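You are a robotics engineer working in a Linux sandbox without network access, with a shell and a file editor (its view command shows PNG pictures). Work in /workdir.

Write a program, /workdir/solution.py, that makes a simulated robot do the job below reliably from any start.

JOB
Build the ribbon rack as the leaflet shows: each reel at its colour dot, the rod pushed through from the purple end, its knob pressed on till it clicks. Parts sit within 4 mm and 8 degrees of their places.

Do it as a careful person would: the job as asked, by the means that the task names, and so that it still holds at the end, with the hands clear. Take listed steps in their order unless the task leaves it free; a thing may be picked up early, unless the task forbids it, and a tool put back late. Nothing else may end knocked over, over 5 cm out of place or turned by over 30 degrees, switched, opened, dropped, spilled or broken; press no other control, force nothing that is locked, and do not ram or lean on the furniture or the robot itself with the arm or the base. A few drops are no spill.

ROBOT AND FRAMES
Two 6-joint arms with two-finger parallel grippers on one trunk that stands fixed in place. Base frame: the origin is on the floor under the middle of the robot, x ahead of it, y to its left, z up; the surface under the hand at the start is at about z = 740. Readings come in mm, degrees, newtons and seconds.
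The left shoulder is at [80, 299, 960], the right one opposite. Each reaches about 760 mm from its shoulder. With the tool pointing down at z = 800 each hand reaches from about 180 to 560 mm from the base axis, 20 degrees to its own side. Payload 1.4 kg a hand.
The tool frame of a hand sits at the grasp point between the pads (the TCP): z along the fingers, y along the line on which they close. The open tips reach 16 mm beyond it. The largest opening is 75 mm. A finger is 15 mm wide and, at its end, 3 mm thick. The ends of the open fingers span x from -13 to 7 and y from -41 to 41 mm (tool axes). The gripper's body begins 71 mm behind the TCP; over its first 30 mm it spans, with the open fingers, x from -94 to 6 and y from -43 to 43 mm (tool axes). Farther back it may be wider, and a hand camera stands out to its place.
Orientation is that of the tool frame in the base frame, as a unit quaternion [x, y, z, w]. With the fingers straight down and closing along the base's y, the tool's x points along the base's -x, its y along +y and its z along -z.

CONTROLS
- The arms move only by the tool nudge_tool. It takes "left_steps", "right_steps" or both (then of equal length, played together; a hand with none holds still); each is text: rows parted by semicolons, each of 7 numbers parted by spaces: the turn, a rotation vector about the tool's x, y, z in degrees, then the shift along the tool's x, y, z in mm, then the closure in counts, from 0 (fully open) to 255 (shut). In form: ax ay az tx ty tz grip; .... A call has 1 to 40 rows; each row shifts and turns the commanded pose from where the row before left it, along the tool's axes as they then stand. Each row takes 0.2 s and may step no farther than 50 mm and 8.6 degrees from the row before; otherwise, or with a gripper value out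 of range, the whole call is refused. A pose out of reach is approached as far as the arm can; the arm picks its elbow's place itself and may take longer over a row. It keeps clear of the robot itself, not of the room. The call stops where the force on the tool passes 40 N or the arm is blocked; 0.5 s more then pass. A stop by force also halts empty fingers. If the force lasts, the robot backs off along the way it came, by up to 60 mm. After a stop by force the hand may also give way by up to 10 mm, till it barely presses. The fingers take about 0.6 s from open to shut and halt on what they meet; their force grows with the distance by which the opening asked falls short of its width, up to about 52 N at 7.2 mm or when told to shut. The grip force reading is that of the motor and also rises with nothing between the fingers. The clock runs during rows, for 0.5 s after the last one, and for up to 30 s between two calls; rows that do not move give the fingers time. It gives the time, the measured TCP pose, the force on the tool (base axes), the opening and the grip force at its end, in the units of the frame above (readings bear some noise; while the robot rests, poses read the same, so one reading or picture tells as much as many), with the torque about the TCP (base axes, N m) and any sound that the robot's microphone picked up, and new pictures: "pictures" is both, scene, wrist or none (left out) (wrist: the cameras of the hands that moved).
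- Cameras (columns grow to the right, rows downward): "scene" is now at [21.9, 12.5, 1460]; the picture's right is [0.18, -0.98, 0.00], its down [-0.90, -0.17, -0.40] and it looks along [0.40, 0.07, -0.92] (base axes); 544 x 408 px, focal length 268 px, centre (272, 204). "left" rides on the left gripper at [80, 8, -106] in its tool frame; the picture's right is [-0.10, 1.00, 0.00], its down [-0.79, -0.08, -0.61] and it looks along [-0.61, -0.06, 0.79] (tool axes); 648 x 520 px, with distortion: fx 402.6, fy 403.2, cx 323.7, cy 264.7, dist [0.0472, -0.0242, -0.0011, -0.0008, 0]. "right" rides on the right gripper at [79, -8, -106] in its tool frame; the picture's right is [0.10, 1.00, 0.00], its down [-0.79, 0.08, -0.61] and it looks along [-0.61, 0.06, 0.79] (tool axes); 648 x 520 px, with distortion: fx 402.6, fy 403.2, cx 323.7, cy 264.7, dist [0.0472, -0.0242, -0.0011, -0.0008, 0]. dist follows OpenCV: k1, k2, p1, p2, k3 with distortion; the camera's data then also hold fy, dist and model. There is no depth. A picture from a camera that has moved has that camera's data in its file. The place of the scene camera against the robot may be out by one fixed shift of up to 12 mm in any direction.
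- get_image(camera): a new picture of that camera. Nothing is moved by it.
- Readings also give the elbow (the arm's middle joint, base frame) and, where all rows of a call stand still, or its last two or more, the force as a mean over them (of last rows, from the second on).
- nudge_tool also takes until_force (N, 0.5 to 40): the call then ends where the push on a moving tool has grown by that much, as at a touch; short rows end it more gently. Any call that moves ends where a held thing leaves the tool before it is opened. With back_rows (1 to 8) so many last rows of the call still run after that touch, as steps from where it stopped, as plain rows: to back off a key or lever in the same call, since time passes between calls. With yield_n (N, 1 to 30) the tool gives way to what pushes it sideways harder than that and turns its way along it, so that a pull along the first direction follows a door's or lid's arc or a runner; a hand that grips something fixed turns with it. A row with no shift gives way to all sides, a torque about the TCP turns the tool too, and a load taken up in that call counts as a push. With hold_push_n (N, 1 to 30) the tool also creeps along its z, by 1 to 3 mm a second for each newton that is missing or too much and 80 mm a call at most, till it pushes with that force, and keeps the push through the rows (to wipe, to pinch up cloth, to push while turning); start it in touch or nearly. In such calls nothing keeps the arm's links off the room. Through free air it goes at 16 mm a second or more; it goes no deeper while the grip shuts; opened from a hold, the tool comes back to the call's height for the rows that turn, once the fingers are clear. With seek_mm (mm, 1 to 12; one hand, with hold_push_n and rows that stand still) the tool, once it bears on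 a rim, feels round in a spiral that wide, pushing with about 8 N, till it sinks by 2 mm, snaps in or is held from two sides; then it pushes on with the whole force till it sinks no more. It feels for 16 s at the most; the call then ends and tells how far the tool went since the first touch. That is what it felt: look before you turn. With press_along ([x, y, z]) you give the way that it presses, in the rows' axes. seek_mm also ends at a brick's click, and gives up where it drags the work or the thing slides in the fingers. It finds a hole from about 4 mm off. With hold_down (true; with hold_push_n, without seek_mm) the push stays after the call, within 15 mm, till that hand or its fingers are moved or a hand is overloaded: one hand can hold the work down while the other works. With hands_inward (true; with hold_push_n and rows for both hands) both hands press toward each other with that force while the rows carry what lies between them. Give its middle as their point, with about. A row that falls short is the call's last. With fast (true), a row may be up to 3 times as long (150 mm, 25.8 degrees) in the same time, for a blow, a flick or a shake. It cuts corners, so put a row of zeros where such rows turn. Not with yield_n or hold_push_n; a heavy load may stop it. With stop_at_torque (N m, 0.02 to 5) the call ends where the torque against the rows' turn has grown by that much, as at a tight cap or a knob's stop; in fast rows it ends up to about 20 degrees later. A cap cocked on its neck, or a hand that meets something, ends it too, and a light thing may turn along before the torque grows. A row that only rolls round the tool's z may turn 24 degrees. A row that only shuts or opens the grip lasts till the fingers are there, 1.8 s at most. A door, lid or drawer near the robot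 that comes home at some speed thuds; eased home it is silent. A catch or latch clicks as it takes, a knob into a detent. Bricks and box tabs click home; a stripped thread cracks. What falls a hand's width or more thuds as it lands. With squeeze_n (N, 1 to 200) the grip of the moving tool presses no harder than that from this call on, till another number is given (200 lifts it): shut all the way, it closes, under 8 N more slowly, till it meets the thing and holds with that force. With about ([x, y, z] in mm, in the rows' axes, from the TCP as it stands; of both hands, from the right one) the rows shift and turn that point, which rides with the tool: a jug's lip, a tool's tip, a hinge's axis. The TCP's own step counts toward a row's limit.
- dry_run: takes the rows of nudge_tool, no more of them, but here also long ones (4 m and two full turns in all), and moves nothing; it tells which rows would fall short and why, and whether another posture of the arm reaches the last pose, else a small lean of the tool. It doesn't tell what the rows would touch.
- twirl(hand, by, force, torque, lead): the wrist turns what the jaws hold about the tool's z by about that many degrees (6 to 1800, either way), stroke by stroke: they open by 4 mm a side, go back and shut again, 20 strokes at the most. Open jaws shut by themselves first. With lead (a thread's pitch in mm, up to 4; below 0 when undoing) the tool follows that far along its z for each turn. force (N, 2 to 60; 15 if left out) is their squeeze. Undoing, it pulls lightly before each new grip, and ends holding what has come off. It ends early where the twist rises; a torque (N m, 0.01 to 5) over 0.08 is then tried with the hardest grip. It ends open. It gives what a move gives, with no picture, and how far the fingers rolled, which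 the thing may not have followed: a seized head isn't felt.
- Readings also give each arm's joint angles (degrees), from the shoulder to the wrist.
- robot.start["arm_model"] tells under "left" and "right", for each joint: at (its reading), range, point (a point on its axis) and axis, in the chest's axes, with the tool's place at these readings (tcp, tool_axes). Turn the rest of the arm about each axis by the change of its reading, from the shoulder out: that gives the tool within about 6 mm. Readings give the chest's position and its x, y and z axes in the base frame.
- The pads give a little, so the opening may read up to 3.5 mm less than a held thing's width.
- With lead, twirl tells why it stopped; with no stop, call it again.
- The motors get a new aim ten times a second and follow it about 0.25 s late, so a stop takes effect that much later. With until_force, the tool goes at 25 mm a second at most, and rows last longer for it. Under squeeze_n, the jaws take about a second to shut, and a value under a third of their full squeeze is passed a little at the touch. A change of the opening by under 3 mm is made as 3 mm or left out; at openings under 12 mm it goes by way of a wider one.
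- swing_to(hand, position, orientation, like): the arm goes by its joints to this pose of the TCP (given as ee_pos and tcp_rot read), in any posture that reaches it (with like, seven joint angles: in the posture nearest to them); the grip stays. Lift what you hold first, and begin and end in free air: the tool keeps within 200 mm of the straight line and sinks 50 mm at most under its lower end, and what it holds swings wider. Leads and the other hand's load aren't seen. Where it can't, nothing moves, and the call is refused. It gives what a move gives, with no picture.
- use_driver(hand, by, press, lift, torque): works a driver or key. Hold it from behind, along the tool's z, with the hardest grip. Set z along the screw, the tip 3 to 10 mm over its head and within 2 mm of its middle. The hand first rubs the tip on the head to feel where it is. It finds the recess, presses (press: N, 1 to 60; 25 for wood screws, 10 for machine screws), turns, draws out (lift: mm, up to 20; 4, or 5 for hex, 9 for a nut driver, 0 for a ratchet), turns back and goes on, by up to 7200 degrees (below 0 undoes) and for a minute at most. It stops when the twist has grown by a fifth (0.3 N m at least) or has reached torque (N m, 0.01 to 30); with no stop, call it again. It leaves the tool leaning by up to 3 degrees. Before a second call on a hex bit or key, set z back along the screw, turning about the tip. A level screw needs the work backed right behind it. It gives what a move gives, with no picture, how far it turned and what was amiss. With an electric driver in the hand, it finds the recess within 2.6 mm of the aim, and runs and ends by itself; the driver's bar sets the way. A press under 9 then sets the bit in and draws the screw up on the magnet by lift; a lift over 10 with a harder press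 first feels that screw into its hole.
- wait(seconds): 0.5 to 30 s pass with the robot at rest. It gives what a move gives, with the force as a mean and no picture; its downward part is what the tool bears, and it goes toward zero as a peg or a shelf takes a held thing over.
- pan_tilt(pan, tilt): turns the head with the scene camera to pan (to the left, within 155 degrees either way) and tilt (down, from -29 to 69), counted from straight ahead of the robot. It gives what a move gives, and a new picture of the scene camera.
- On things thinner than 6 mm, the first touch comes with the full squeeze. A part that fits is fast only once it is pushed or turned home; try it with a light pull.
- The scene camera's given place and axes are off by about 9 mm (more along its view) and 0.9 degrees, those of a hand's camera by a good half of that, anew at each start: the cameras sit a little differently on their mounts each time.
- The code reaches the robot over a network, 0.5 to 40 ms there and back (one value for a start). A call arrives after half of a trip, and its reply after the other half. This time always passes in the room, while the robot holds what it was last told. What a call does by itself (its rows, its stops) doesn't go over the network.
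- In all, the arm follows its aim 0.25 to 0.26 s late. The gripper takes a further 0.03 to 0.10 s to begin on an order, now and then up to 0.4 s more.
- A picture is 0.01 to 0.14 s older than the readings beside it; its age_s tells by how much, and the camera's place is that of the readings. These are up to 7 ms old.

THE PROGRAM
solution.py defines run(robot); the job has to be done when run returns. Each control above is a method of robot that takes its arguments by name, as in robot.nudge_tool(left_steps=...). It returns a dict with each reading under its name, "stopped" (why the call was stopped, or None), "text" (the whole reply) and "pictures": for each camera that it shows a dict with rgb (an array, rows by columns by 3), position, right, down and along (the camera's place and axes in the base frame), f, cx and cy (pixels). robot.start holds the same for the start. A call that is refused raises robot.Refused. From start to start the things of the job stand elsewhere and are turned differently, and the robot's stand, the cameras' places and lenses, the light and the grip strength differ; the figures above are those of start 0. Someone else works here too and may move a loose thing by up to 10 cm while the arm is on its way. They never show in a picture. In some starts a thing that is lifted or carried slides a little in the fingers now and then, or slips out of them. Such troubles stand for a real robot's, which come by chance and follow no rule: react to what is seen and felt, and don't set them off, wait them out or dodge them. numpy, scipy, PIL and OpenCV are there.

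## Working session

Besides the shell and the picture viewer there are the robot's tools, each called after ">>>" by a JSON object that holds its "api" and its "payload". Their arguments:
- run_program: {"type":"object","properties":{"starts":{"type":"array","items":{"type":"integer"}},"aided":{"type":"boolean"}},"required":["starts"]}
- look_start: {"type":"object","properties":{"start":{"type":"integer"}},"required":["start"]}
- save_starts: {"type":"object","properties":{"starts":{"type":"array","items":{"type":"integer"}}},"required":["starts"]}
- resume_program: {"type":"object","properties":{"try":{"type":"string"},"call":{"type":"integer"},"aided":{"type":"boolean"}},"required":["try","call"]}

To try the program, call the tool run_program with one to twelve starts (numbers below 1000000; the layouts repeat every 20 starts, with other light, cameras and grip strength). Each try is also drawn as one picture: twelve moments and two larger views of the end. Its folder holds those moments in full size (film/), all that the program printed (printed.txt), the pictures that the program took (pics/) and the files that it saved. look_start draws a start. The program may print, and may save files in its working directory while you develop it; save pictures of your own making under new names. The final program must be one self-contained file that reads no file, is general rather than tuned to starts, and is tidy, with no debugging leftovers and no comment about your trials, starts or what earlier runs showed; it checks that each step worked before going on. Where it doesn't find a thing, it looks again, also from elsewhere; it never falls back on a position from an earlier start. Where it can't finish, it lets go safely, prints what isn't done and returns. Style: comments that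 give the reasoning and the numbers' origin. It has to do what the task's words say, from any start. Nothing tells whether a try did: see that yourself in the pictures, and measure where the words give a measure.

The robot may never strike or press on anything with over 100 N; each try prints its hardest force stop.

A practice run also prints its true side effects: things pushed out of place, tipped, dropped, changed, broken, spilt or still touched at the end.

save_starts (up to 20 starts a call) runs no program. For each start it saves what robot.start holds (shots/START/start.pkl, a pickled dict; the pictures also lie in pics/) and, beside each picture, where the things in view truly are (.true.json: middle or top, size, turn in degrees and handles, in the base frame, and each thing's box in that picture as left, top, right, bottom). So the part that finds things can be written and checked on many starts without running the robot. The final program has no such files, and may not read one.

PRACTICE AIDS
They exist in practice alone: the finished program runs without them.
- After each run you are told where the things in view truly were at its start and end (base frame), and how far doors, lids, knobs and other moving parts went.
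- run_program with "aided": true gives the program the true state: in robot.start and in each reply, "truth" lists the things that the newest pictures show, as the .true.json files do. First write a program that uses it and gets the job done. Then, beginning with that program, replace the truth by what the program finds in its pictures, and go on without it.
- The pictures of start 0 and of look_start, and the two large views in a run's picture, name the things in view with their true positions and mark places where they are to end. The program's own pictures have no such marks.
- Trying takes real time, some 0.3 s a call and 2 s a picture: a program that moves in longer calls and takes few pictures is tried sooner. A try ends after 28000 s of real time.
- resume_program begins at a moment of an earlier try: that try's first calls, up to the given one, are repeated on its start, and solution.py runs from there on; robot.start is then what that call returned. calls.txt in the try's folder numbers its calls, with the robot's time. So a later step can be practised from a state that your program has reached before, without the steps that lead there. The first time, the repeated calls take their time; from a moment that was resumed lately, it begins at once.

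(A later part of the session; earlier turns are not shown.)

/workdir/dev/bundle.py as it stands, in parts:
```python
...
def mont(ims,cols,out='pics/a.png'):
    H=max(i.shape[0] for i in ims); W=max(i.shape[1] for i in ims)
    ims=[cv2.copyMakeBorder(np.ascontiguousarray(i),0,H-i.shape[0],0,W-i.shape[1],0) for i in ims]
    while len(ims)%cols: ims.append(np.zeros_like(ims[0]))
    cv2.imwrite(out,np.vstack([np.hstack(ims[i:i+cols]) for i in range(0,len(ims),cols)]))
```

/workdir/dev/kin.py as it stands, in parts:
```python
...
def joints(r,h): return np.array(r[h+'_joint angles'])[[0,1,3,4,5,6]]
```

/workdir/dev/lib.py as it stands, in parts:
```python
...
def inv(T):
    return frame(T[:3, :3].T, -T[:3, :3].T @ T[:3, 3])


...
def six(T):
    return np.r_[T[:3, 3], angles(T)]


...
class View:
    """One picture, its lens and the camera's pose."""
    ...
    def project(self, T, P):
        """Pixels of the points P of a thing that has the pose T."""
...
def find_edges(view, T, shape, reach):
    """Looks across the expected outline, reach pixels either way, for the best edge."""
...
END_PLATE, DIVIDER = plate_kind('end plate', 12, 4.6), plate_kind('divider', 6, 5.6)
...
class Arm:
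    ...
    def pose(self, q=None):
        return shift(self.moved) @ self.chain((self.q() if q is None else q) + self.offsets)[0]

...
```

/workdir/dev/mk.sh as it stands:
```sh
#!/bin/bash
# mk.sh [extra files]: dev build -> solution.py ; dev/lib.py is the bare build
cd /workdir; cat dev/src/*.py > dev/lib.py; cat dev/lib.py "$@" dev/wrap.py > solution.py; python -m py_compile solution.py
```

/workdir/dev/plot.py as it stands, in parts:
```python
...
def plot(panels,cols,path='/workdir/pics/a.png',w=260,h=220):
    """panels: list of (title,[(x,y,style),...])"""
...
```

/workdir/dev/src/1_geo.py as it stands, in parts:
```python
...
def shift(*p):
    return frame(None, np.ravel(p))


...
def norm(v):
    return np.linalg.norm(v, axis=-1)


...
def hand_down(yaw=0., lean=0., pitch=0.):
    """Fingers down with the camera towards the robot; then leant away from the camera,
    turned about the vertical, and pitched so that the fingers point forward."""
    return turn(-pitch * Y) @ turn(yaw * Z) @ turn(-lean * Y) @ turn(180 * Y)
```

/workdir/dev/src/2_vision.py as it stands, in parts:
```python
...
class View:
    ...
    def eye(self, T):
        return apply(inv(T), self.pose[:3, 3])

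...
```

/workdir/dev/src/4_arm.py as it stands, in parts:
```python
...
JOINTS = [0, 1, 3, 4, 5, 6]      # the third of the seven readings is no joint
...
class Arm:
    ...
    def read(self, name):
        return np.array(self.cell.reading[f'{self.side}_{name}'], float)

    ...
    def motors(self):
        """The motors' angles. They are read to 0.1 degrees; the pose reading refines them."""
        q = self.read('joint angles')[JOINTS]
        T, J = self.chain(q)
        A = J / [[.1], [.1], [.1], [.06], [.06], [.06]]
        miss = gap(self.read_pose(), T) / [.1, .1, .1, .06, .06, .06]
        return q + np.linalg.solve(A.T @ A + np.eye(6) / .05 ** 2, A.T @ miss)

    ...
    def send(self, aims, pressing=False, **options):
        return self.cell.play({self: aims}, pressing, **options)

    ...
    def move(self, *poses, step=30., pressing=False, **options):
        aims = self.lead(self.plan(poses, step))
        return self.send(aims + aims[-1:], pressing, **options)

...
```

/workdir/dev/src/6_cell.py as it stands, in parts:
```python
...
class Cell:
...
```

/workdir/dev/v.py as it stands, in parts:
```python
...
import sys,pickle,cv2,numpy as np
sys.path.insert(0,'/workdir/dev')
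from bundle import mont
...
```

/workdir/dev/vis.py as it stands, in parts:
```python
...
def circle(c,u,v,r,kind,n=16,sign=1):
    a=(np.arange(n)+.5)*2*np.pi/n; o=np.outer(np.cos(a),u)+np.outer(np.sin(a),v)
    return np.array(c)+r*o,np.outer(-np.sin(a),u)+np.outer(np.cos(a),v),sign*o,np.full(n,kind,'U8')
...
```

```bash
cd /workdir && sed -n 70,78p runs/010_start0/calls.txt | tr '\n' ';'; cat > dev/t23.py <<'E'
import pickle,numpy as np,sys
np.set_printoptions(suppress=True,precision=2,linewidth=200,floatmode='fixed',sign=' ')
L=[l for l in pickle.load(open(f'runs/{sys.argv[1]}/joints.pkl','rb')) if l['side']=='right' and int(sys.argv[2])<=l['n']<=int(sys.argv[3])]
for l in L: print(l['n'],len(l['aims']),'lag0',l['a0']-l['q0'],'daim',l['aims'][-1]-l['a0'],'dq',l['q']-l['q0'],'F',l['W'][:3].round(0))
print(L[0]['q'])
E
python dev/t23.py 010_start0 41 62;python dev/t23.py 010_start0 115 124
```

```text
70 91.1 s get_image;71 92.1 s nudge_tool;72 92.1 s get_image;73 93.1 s nudge_tool;74 94.4 s nudge_tool;75 111.5 s nudge_tool;76 111.5 s get_image;77 112.8 s nudge_tool;78 113.7 s nudge_tool;41 15 lag0 [ 0.25  0.70  0.47 -0.08  0.43  0.47] daim [  9.72  31.92 -40.83  10.60   1.43  10.01] dq [ 10.05  32.42 -41.99  11.48   1.74  10.18] F [-1.00  1.00 -0.00]
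43 2 lag0 [-0.08  0.20  0.54 -0.48  0.12  0.30] daim [-0.74 -1.31  2.54 -2.03 -1.11 -1.00] dq [-0.40 -0.18  2.88 -2.90 -0.39 -0.18] F [ 1.00  1.00  1.00]
45 2 lag0 [-0.26 -0.84  0.20  0.39 -0.42 -0.48] daim [-0.23 -0.51 -0.83  0.84 -0.29 -0.18] dq [-0.13 -0.03 -0.05  0.13 -0.21 -0.22] F [-0.00 -0.00 -2.00]
47 2 lag0 [-0.26 -0.84 -0.54  0.48 -0.42 -0.44] daim [-0.10 -0.50 -0.21  0.79  0.02 -0.12] dq [-0.14 -0.51 -0.25  1.36 -0.11 -0.41] F [-0.00  1.00 -1.00]
49 2 lag0 [-0.22 -0.83 -0.50 -0.09 -0.29 -0.15] daim [ 0.03  0.02  0.00 -0.81  1.15  0.80] dq [-0.04  0.01 -0.00 -0.11  0.80  0.33] F [-0.00  1.00 -1.00]
50 7 lag0 [-0.15 -0.82 -0.50 -0.48  0.06  0.33] daim [ 0.73  2.24  1.79 -2.18 -0.92 -0.01] dq [ 0.22 -0.07  0.71 -1.10 -0.18  0.09] F [ 2.00  1.00  7.00]
52 3 lag0 [ 0.36  1.48  0.59 -1.56 -0.68  0.22] daim [-0.00 -2.47 -1.46  2.79 -0.00 -0.00] dq [-0.07 -0.23 -0.59  1.81 -0.26 -0.14] F [-1.00  0.00 -1.00]
53 2 lag0 [ 0.26 -0.76 -0.29 -0.48 -0.42  0.37] daim [ 0.44  1.70 -0.43 -0.90 -0.38  0.31] dq [ 0.37  0.08 -0.02 -1.51 -0.13  0.33] F [ 1.00  0.00 -1.00]
55 2 lag0 [ 0.26  0.84 -0.54  0.13 -0.42  0.34] daim [-2.14  3.28 -5.19  4.90 -3.36 -1.90] dq [-1.69  2.75 -4.47  4.34 -3.61 -1.53] F [-1.00 -1.00  0.00]
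57 2 lag0 [-0.18  0.84 -0.54  0.48 -0.18 -0.04] daim [-0.29  0.51 -0.58  0.29  0.95  0.59] dq [-0.30  0.70 -0.89  0.46  0.39  0.22] F [-1.00 -2.00  0.00]
59 2 lag0 [-0.17  0.66 -0.23  0.30  0.38  0.33] daim [ 0.93 -1.45  0.98 -0.86 -0.81  0.03] dq [ 0.35 -0.01 -0.03 -0.38 -0.33  0.11] F [ 1.00  1.00 -1.00]
61 2 lag0 [ 0.26 -0.78  0.54 -0.18 -0.10  0.25] daim [ 0.45 -0.19  0.29  0.68  0.60 -0.70] dq [ 0.55 -0.11  0.49  0.06  0.13 -0.43] F [ 2.00  1.00 -0.00]
62 34 lag0 [ 0.17 -0.84  0.35  0.44  0.37 -0.01] daim [-0.43  2.65 -1.43 -0.82 -0.94  0.25] dq [-0.36  0.48 -0.49  0.12 -0.74 -0.42] F [-1.00 -2.00  2.00]
[ 55.86  48.52  70.71  53.40  98.60  54.50]
115 2 lag0 [-0.24 -0.84 -0.54  0.48 -0.23 -0.37] daim [-0.03  2.58 -2.37  2.94 -0.80 -0.91] dq [-0.05  2.07 -1.41  1.09 -0.80 -0.74] F [ 0.00 -1.00 -0.00]
117 2 lag0 [-0.22 -0.33 -0.54  0.48 -0.23 -0.48] daim [ 0.59 -1.23 -0.57  1.50  1.22 -0.48] dq [ 0.24 -0.04 -1.04  1.74  0.21 -0.26] F [-1.00 -1.00 -1.00]
119 2 lag0 [ 0.14 -0.84 -0.07  0.24  0.42 -0.48] daim [ 0.05 -1.30  1.50 -0.95  0.49 -0.49] dq [ 0.09 -0.13  0.25 -0.46  0.18 -0.34] F [ 2.00  2.00 -0.00]
121 2 lag0 [ 0.10 -0.84  0.54 -0.25  0.42 -0.48] daim [-0.04 -1.26  0.84 -0.15  0.18 -0.20] dq [-0.04 -1.32  1.13 -0.04  0.11 -0.51] F [ 2.00  1.00 -1.00]
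123 2 lag0 [ 0.10 -0.78  0.25 -0.36  0.42 -0.17] daim [-0.55 -0.18  0.23 -0.19  0.02  0.59] dq [-0.25 -0.35  0.61  0.18  0.13 -0.06] F [ 0.00  2.00 -1.00]
124 7 lag0 [-0.20 -0.61 -0.13 -0.48  0.31  0.47] daim [ 0.70  2.21  0.90 -2.10 -1.00  0.14] dq [ 0.34 -0.19  0.75 -0.63 -0.12  0.11] F [-0.00 -0.00  5.00]
[ 55.40  48.29  75.06  49.27  97.60  53.68]
```

```bash
cd /workdir && cat > dev/t24.py <<'E'
import pickle,numpy as np,sys
from plot import plot
np.set_printoptions(suppress=True,precision=2,linewidth=200)
P=[]
for r,run in enumerate(['008_start1','008_start4']):
    L=[l for l in pickle.load(open(f'runs/{run}/joints.pkl','rb')) if l['side']=='right'][1:]
    q=np.array([l['q'] for l in L]); a=np.array([l['aims'][-1] for l in L]); q0=np.array([l['q0'] for l in L]); a0=np.array([l['a0'] for l in L])
    k=np.arange(len(L)); 
    for j in range(6):
        z=abs(a-a0)[:,j]<1e-6; x=(a-q0)[:,j]; y=(a-q)[:,j]
        s=(k>=88)&(k<168); sl=k>=193; st=k<88
        P.append((f'j{j}',[(x[m].clip(-2.5,2.5),y[m],'.') for m in (s&~z,s&z,sl,st)]))
plot(P,6,w=260,h=260)
E
python dev/t24.py
```

```text
(no output)
```

View /workdir/pics/a.png

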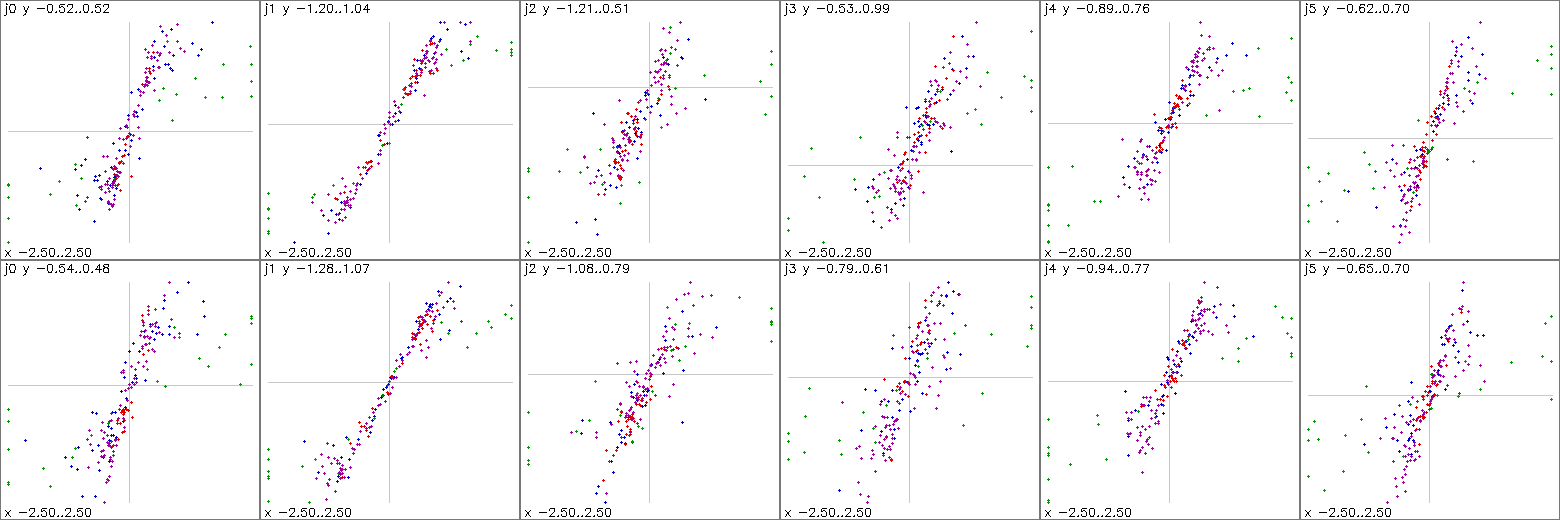

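```bash
cd /workdir && python dev/v.py 010_start0 3 2.2 88:230,230,430,470 283:230,230,430,470 320:230,230,430,470 38:230,200,430,440 39:230,130,430,370 206:230,130,430,370
```

```text
(no output)
```

View /workdir/pics/a.png

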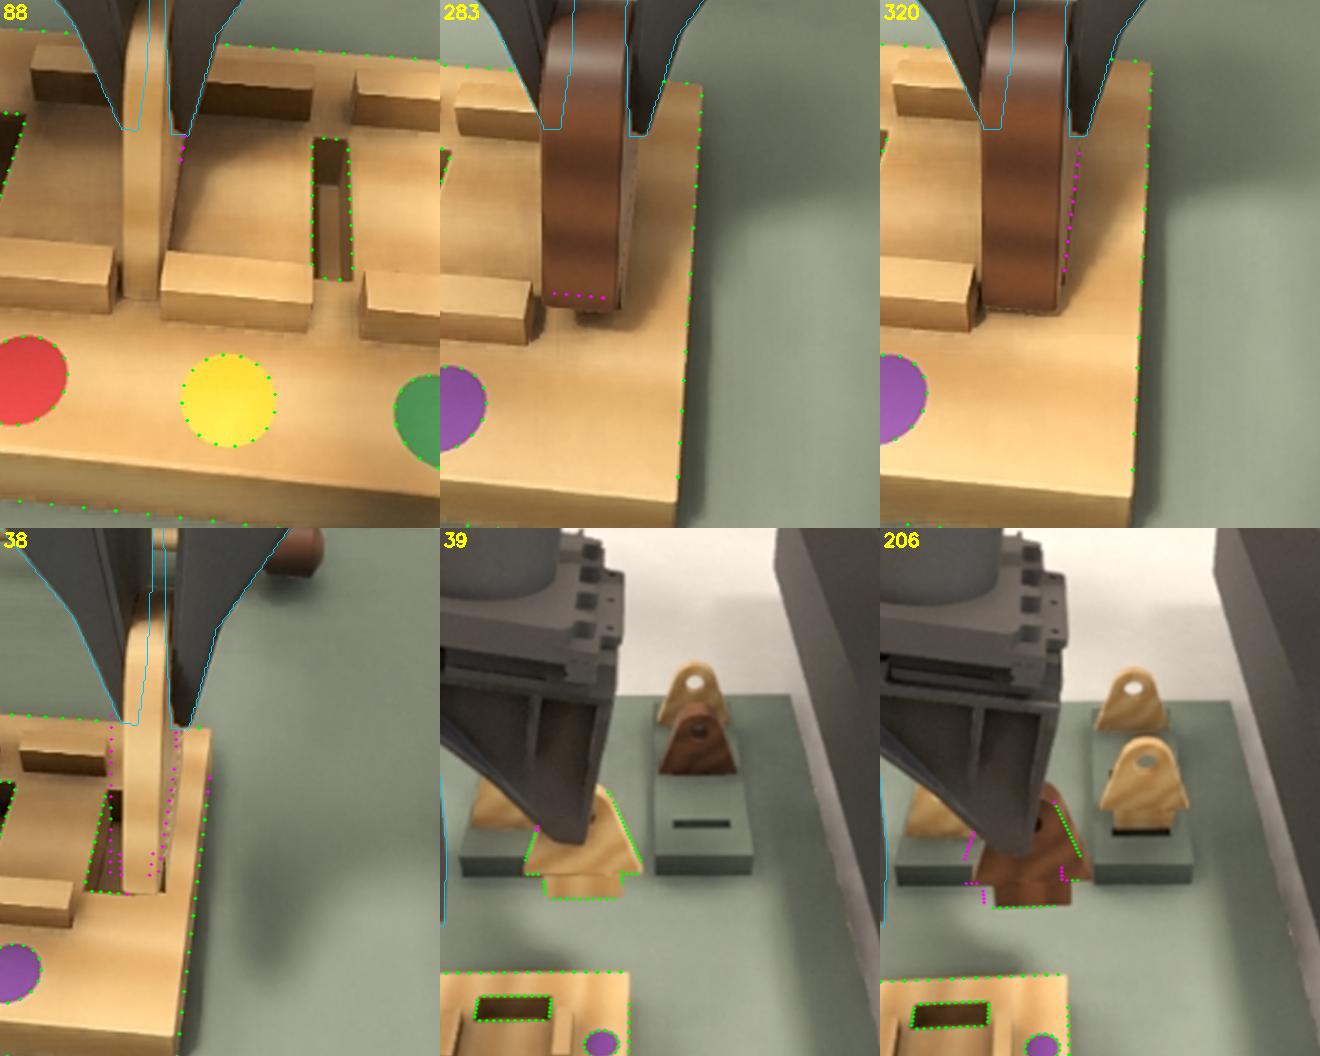

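```bash
cd /workdir && cat > dev/dbg.py <<'E'
import pickle,sys
sys.path.insert(0,'/workdir/dev')
from lib import *
from bundle import mont
np.set_printoptions(suppress=True,precision=2,linewidth=200)
def load(run):
    out={}
    for v in pickle.load(open(f'/workdir/runs/{run}/views.pkl','rb')):
        w=View(dict(v['pic'],rgb=cv2.imdecode(v['rgb'],1))); w.pose=v['pose']; w.free=cv2.imdecode(v['free'],0); w.marks=v['marks']; w.n=v['n']; w.hand='dist' in v['pic']; out[v['n']]=w
    return out
def draw(v,items,sc=3,half=(60,90),centre=None,gamma=.8,label=None):
    """items: (T,shape) or (T,points); crop around the first item"""
    im=cv2.resize((255*(v.rgb/255.)**gamma).astype(np.uint8),None,fx=sc,fy=sc,interpolation=cv2.INTER_CUBIC if sc>1 else cv2.INTER_AREA)
    for T,sh in items:
        if callable(sh):
            P,e,n,w=find_edges(v,T,sh,2); uv=v.project(T,P); good=(abs(np.sum((uv-e)*n,1))<1)&(w>.15)
        else: uv=v.project(T,sh); good=np.ones(len(uv),bool)
        if centre is None and len(uv): centre=(uv.min(0)+uv.max(0))/2
        for p,g in zip(uv,good): cv2.circle(im,tuple(np.round(((p+.5)*sc-.5)*16).astype(int)),18,(0,255,0) if g else (255,0,255),-1,cv2.LINE_AA,4)
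    if half: im=cv2.getRectSubPix(im,(int(2*half[0]*sc),int(2*half[1]*sc)),tuple(float(round(c*sc)) for c in centre))
    im=np.ascontiguousarray(im[::-1,::-1]); cv2.putText(im,str(label or v.n),(3,18),0,.6,(0,255,255),2); return im
def show(ims,cols): mont(ims,cols,'/workdir/pics/a.png')
E
cat > dev/t25.py <<'E'
from dbg import *
V=load('010_start0'); ims=[]
for n,k,m in ((38,DIVIDER,88),(205,END_PLATE,320)):
    v=V[n]; T=v.marks[-1][2]; C=inv(v.marks[-1][3])@T
    ims.append(draw(v,[(v.pose@C,k.shape)],half=(50,100)))
    w=V[m]; ims.append(draw(w,[(w.pose@C,k.standing)],half=(50,100)))
    B=w.marks[-1][2]; print(six(inv(B)@w.marks[-1][3]@C))
show(ims,4)
E
python dev/t25.py
```

```text
[ 3.79 48.06  3.34  0.01  0.18  0.01]
[  7.3  -79.06   5.8    0.43  -0.48  -0.23]
```

View /workdir/pics/a.png

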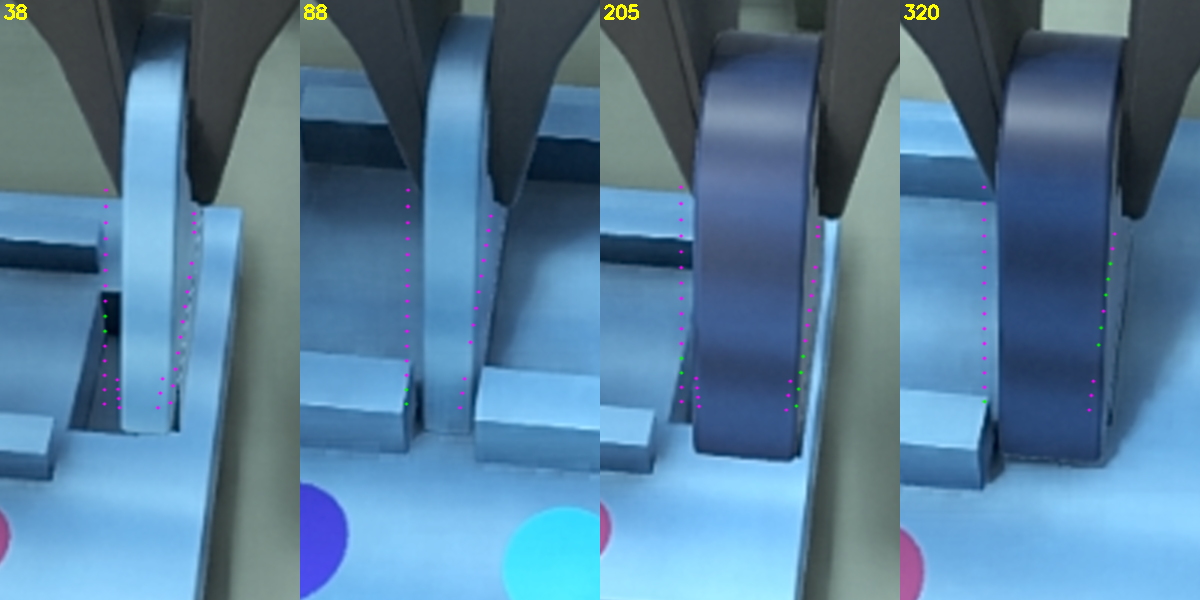

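```bash
cd /workdir && sed -i "s/rgb=cv2.imdecode(v\['rgb'\],1)))/rgb=cv2.imdecode(v['rgb'],1)))/; s/im=np.ascontiguousarray(im\[::-1,::-1\]); cv2.putText/im=np.ascontiguousarray(im[::-1,::-1,::-1]); cv2.putText/" dev/dbg.py && cat dev/bundle.py | grep -A8 "def mont" && cat > dev/exp2.py <<'E'
def run(robot):
    cell=Cell(robot); L,R=cell.left,cell.right; out=[]
    L.move(shift(280,330,930)@hand_down())
    for T in (shift(330,60,860)@hand_down(pitch=15),shift(470,120,860)@hand_down(pitch=40)):
        R.move(T,pressing=True)
        for j in (1,3,4,2,0):
            a=R.aim.copy(); H=np.array([.45,1.1,.8,.7,.8,.65])
            R.send([a+s*k*H for k,s in zip(np.repeat([1.6,1.3,1.1,.9,.7,.5,.3,.1],3),np.tile([1,1,1,-1,-1,-1],4))]+[a],True)
            st=.15 if j==1 else .08 if j==0 else .12
            for d in [0]+[st]*13+[-st]*20:
                R.send([R.aim+d*np.eye(6)[j]],True); out.append((j,R.aim.copy(),R.read('joint angles')[JOINTS],R.motors()))
    _pk.dump(out,open('out.pkl','wb'))
E
dev/mk.sh dev/exp2.py
```

```text
def mont(ims,cols,out='pics/a.png'):
    H=max(i.shape[0] for i in ims); W=max(i.shape[1] for i in ims)
    ims=[cv2.copyMakeBorder(np.ascontiguousarray(i),0,H-i.shape[0],0,W-i.shape[1],0) for i in ims]
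    while len(ims)%cols: ims.append(np.zeros_like(ims[0]))
    cv2.imwrite(out,np.vstack([np.hstack(ims[i:i+cols]) for i in range(0,len(ims),cols)]))
```

>>> {"api": "run_program", "payload": {"starts": [1], "aided": true}}

```text
start 1: the program ran to its end; ended at 160 s after 179 calls; force stops 0; side effects: none; picture: runs/011_start1/film.png
truly, at the start (base frame, mm): rack divider middle [328.0, -120.0, 777.0], turned -90.0 degrees; end plate middle [328.0, -170.0, 777.0], turned -90.0 degrees; rack divider middle [328.0, -220.0, 777.0], turned -90.0 degrees; rack divider middle [428.0, -170.0, 777.0], turned -90.0 degrees; end plate middle [428.0, -220.0, 777.0], turned -90.0 degrees; ribbon reel middle [338.0, 315.0, 776.0], turned 179.0 degrees; ribbon reel middle [443.0, 315.0, 776.0], turned 178.0 degrees; ribbon reel middle [338.0, 365.0, 776.0], turned 179.0 degrees; ribbon reel middle [443.0, 365.0, 776.0], turned 178.0 degrees; ribbon reel middle [338.0, 265.0, 776.0], turned 178.0 degrees; rack rod middle [543.0, 57.0, 766.0], turned 0.0 degrees; end knob middle [543.0, 243.0, 759.0], turned -93.0 degrees; rack base middle [409.0, 85.0, 761.0], turned -90.0 degrees; ribbon project board middle [423.0, 70.0, 753.0], turned -90.0 degrees
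truly, at the end (base frame, mm): ribbon reel middle [338.0, 315.0, 776.0], turned 179.0 degrees; ribbon reel middle [443.0, 315.0, 776.0], turned 178.0 degrees; ribbon reel middle [338.0, 365.0, 776.0], turned 179.0 degrees; ribbon reel middle [443.0, 365.0, 776.0], turned 178.0 degrees; ribbon reel middle [338.0, 265.0, 776.0], turned 178.0 degrees; rack rod middle [543.0, 57.0, 766.0], turned 0.0 degrees; end knob middle [543.0, 243.0, 759.0], turned -93.0 degrees; rack base middle [409.0, 85.0, 761.0], turned -90.0 degrees; ribbon project board middle [423.0, 70.0, 753.0], turned -90.0 degrees; leaflet middle [742.0, 126.0, 873.0], turned -81.0 degrees
o)
                                                             ~~~^^^^^^^^^^^^^^^^^^^^^^^^
  File "solution.py", line 669, in play
    reply = self.note(self.robot.nudge_tool(**steps, pictures='none', **options))
                      ~~~~~~~~~~~~~~~~~~~~~^^^^^^^^^^^^^^^^^^^^^^^^^^^^^^^^^^^^^
  File "solution.py", line 749, in g
    r = f(**kw)
           ~~~~~~~~~~~~^^
Refused: row 4 steps farther than a row can; nothing moved
```

```bash
cd /workdir && cat > dev/t26.py <<'E'
import pickle,numpy as np
from plot import plot
o=pickle.load(open('runs/011_start1/out.pkl','rb')); P=[]
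for k in range(10):
    s=o[34*k:34*k+34]; j=s[0][0]; a=np.array([x[1] for x in s]); q=np.array([x[3] for x in s]); n=np.arange(34)
    P.append((f'j{j} el{q[0,2]:.0f}',[(n,q[:,i]-q[0,i],'.-') for i in range(5)]+[(n,a[:,j]-a[0,j],'-')]))
plot(P,5,w=300,h=260)
E
python dev/t26.py
```

```text
Traceback (most recent call last):
  File "/workdir/dev/t26.py", line 3, in <module>
    o=pickle.load(open('runs/011_start1/out.pkl','rb')); P=[]
                  ~~~~^^^^^^^^^^^^^^^^^^^^^^^^^^^^^^^^
FileNotFoundError: [Errno 2] No such file or directory: 'runs/011_start1/out.pkl'
```

View /workdir/pics/a.png

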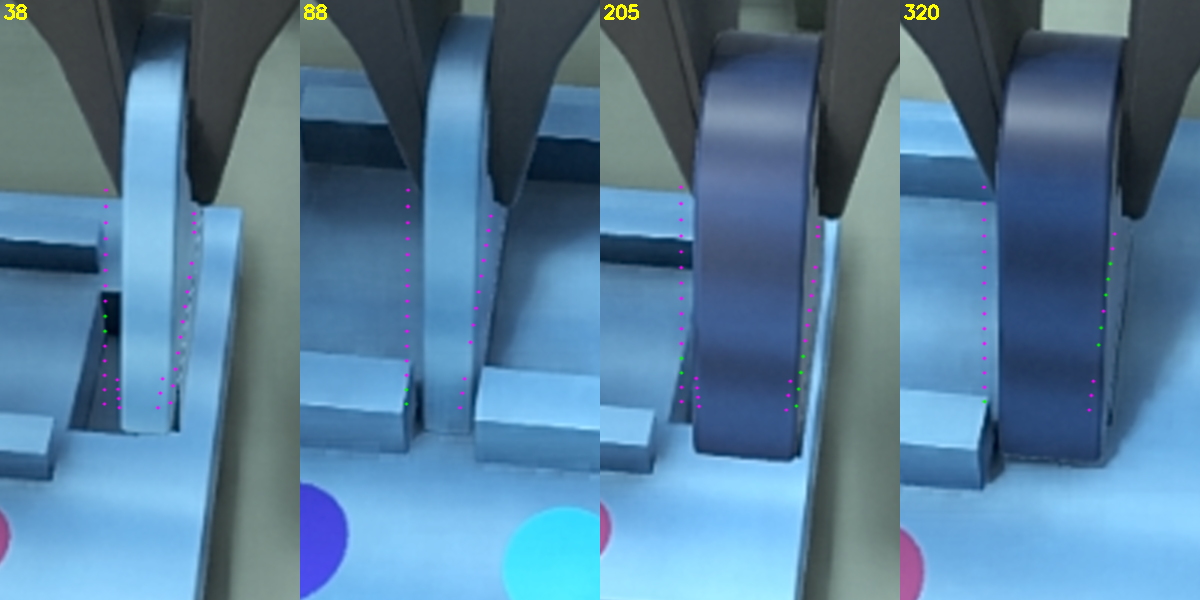

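```bash
cd /workdir && cat > dev/t26.py <<'E'
import pickle,numpy as np
from plot import plot
o=[l for l in pickle.load(open('runs/011_start1/joints.pkl','rb')) if l['side']=='right'][1:]; P=[]
for k,j in enumerate((1,3,4,2,0)):
    s=o[35*k+1:35*k+35]; a=np.array([x['aims'][-1] for x in s]); q=np.array([x['q'] for x in s]); n=np.arange(34)
    P.append((f'j{j} el{q[0,2]:.0f}',[(n,q[:,i]-q[0,i],'.-') for i in range(5)]+[(n,a[:,j]-q[0,j],'-')])); print(np.round(a[0]-q[0],2))
plot(P,5,w=300,h=300)
E
python dev/t26.py
```

```text
[ 0.11 -0.18 -0.05 -0.    0.12  0.09]
[-0.01  0.16  0.01 -0.52  0.13 -0.03]
[-0.03 -0.12 -0.35 -0.02 -0.08 -0.05]
[ 0.07  0.17 -0.13 -0.21 -0.    0.08]
[-0.09 -0.32  0.16 -0.52  0.08 -0.14]
```

View /workdir/pics/a.png

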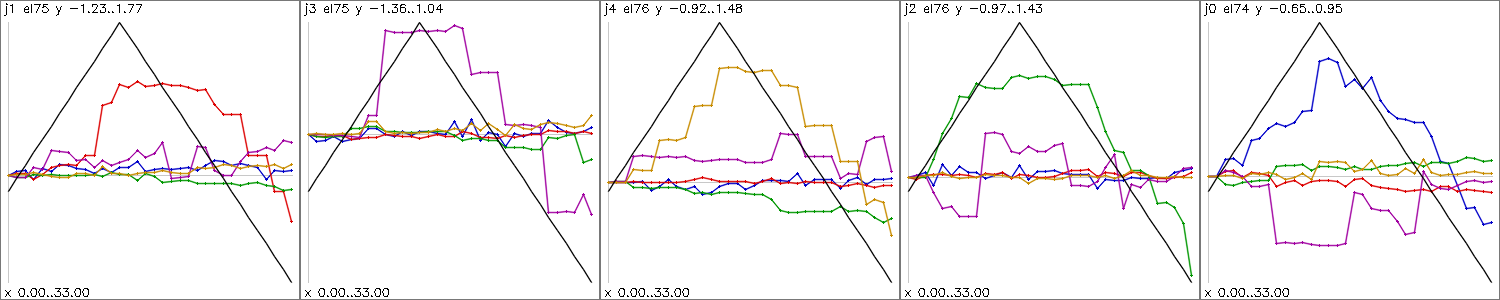

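```bash
cd /workdir && cat > dev/t27.py <<'E'
import pickle,numpy as np,sys
from plot import plot
np.set_printoptions(suppress=True,precision=2,linewidth=200)
L=[l for r in sys.argv[1:] for l in pickle.load(open(f'runs/{r}/joints.pkl','rb')) if l['pressing'] and l['ok'] and np.linalg.norm(l['W'][:3])>2.5 and not l['o']]
lag=np.array([l['aims'][-1]-l['q'] for l in L]); tau=np.array([np.r_[l['W'][:3]/1000*180/np.pi,l['W'][3:]]@l['J'] for l in L])
for l,t in list(zip(lag,tau))[:14]: print(l,t)
E
python dev/t27.py 010_start0; python - <<'E'
import pickle,numpy as np
np.set_printoptions(suppress=True,precision=2,linewidth=200)
s=pickle.load(open('/workdir/shots/0/start.pkl','rb')); m=s['arm_model']['right']
for k in m: print(k,np.array(m[k]).round(1).tolist())
E
```

```text
[ 0.36  1.48  0.59 -1.56 -0.68  0.22] [-0.38 -3.25 -2.13 -0.31 -0.03  0.04]
[ 0.1   1.33 -0.59 -0.5   0.17  0.66] [-0.11 -0.38  0.36  0.61  0.06 -0.08]
[ 0.1   1.27 -0.09 -0.7   0.74  0.6 ] [ 0.01 -0.91  0.08  0.62 -0.06 -0.1 ]
[ 0.15  1.79  0.01 -1.95 -0.56  0.5 ] [-0.01 -1.94 -1.04  0.05 -0.02  0.01]
[ 0.22  1.68 -0.71  0.77  0.16  0.75] [ 0.08 -0.94 -0.08  0.44 -0.06 -0.03]
[-0.37  1.39  0.82 -2.61 -0.81  0.29] [ 0.36 -4.02 -2.04  0.19 -0.14 -0.01]
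[ 0.31  0.83  0.85 -2.06 -0.09  0.95] [-0.38 -1.84 -0.54  0.52  0.16 -0.1 ]
[-0.44  1.55  1.18 -2.09 -0.66 -0.25] [-0.13 -2.61 -1.51  0.18 -0.   -0.03]
[ 0.19  1.35  1.18 -2.14  0.2   0.16] [ 0.   -2.69 -1.54  0.21 -0.15 -0.04]
[ 0.23  1.49 -0.69 -0.06  1.04  0.34] [-0.03 -0.8  -0.27  0.25 -0.06 -0.02]
[-0.25  1.63  0.79 -1.71 -0.41  0.28] [ 0.05 -2.35 -1.13  0.31  0.04 -0.07]
[ 0.2   1.26  0.22 -1.58  0.39  0.41] [ 0.01 -1.84 -0.72  0.43 -0.06 -0.05]
at [42.9, 15.1, 0.0, 80.7, 82.8, 90.5, 42.8]
range [[-148.0, 173.0], [-88.0, 118.0], [0.0, 0.0], [2.0, 175.0], [-88.0, 88.0], [2.0, 178.0], [-118.0, 118.0]]
point [[60.0, -300.0, -40.9], [74.6, -286.4, 0.0], [74.6, -286.4, 0.0], [125.1, -239.4, 254.8], [308.0, -69.3, 289.7], [338.3, -41.1, 216.7], [310.2, -67.7, 180.4]]
axis [[0.0, 0.0, 1.0], [-0.7, 0.7, 0.0], [0.0, 0.0, 0.0], [-0.7, 0.7, 0.0], [-0.7, 0.7, 0.0], [-0.7, -0.7, -0.0], [0.0, 0.0, -1.0]]Traceback (most recent call last):
  File "<stdin>", line 4, in <module>
numpy._core._exceptions._UFuncOutputCastingError: Cannot cast ufunc 'multiply' output from dtype('float64') to dtype('bool') with casting rule 'same_kind'
```

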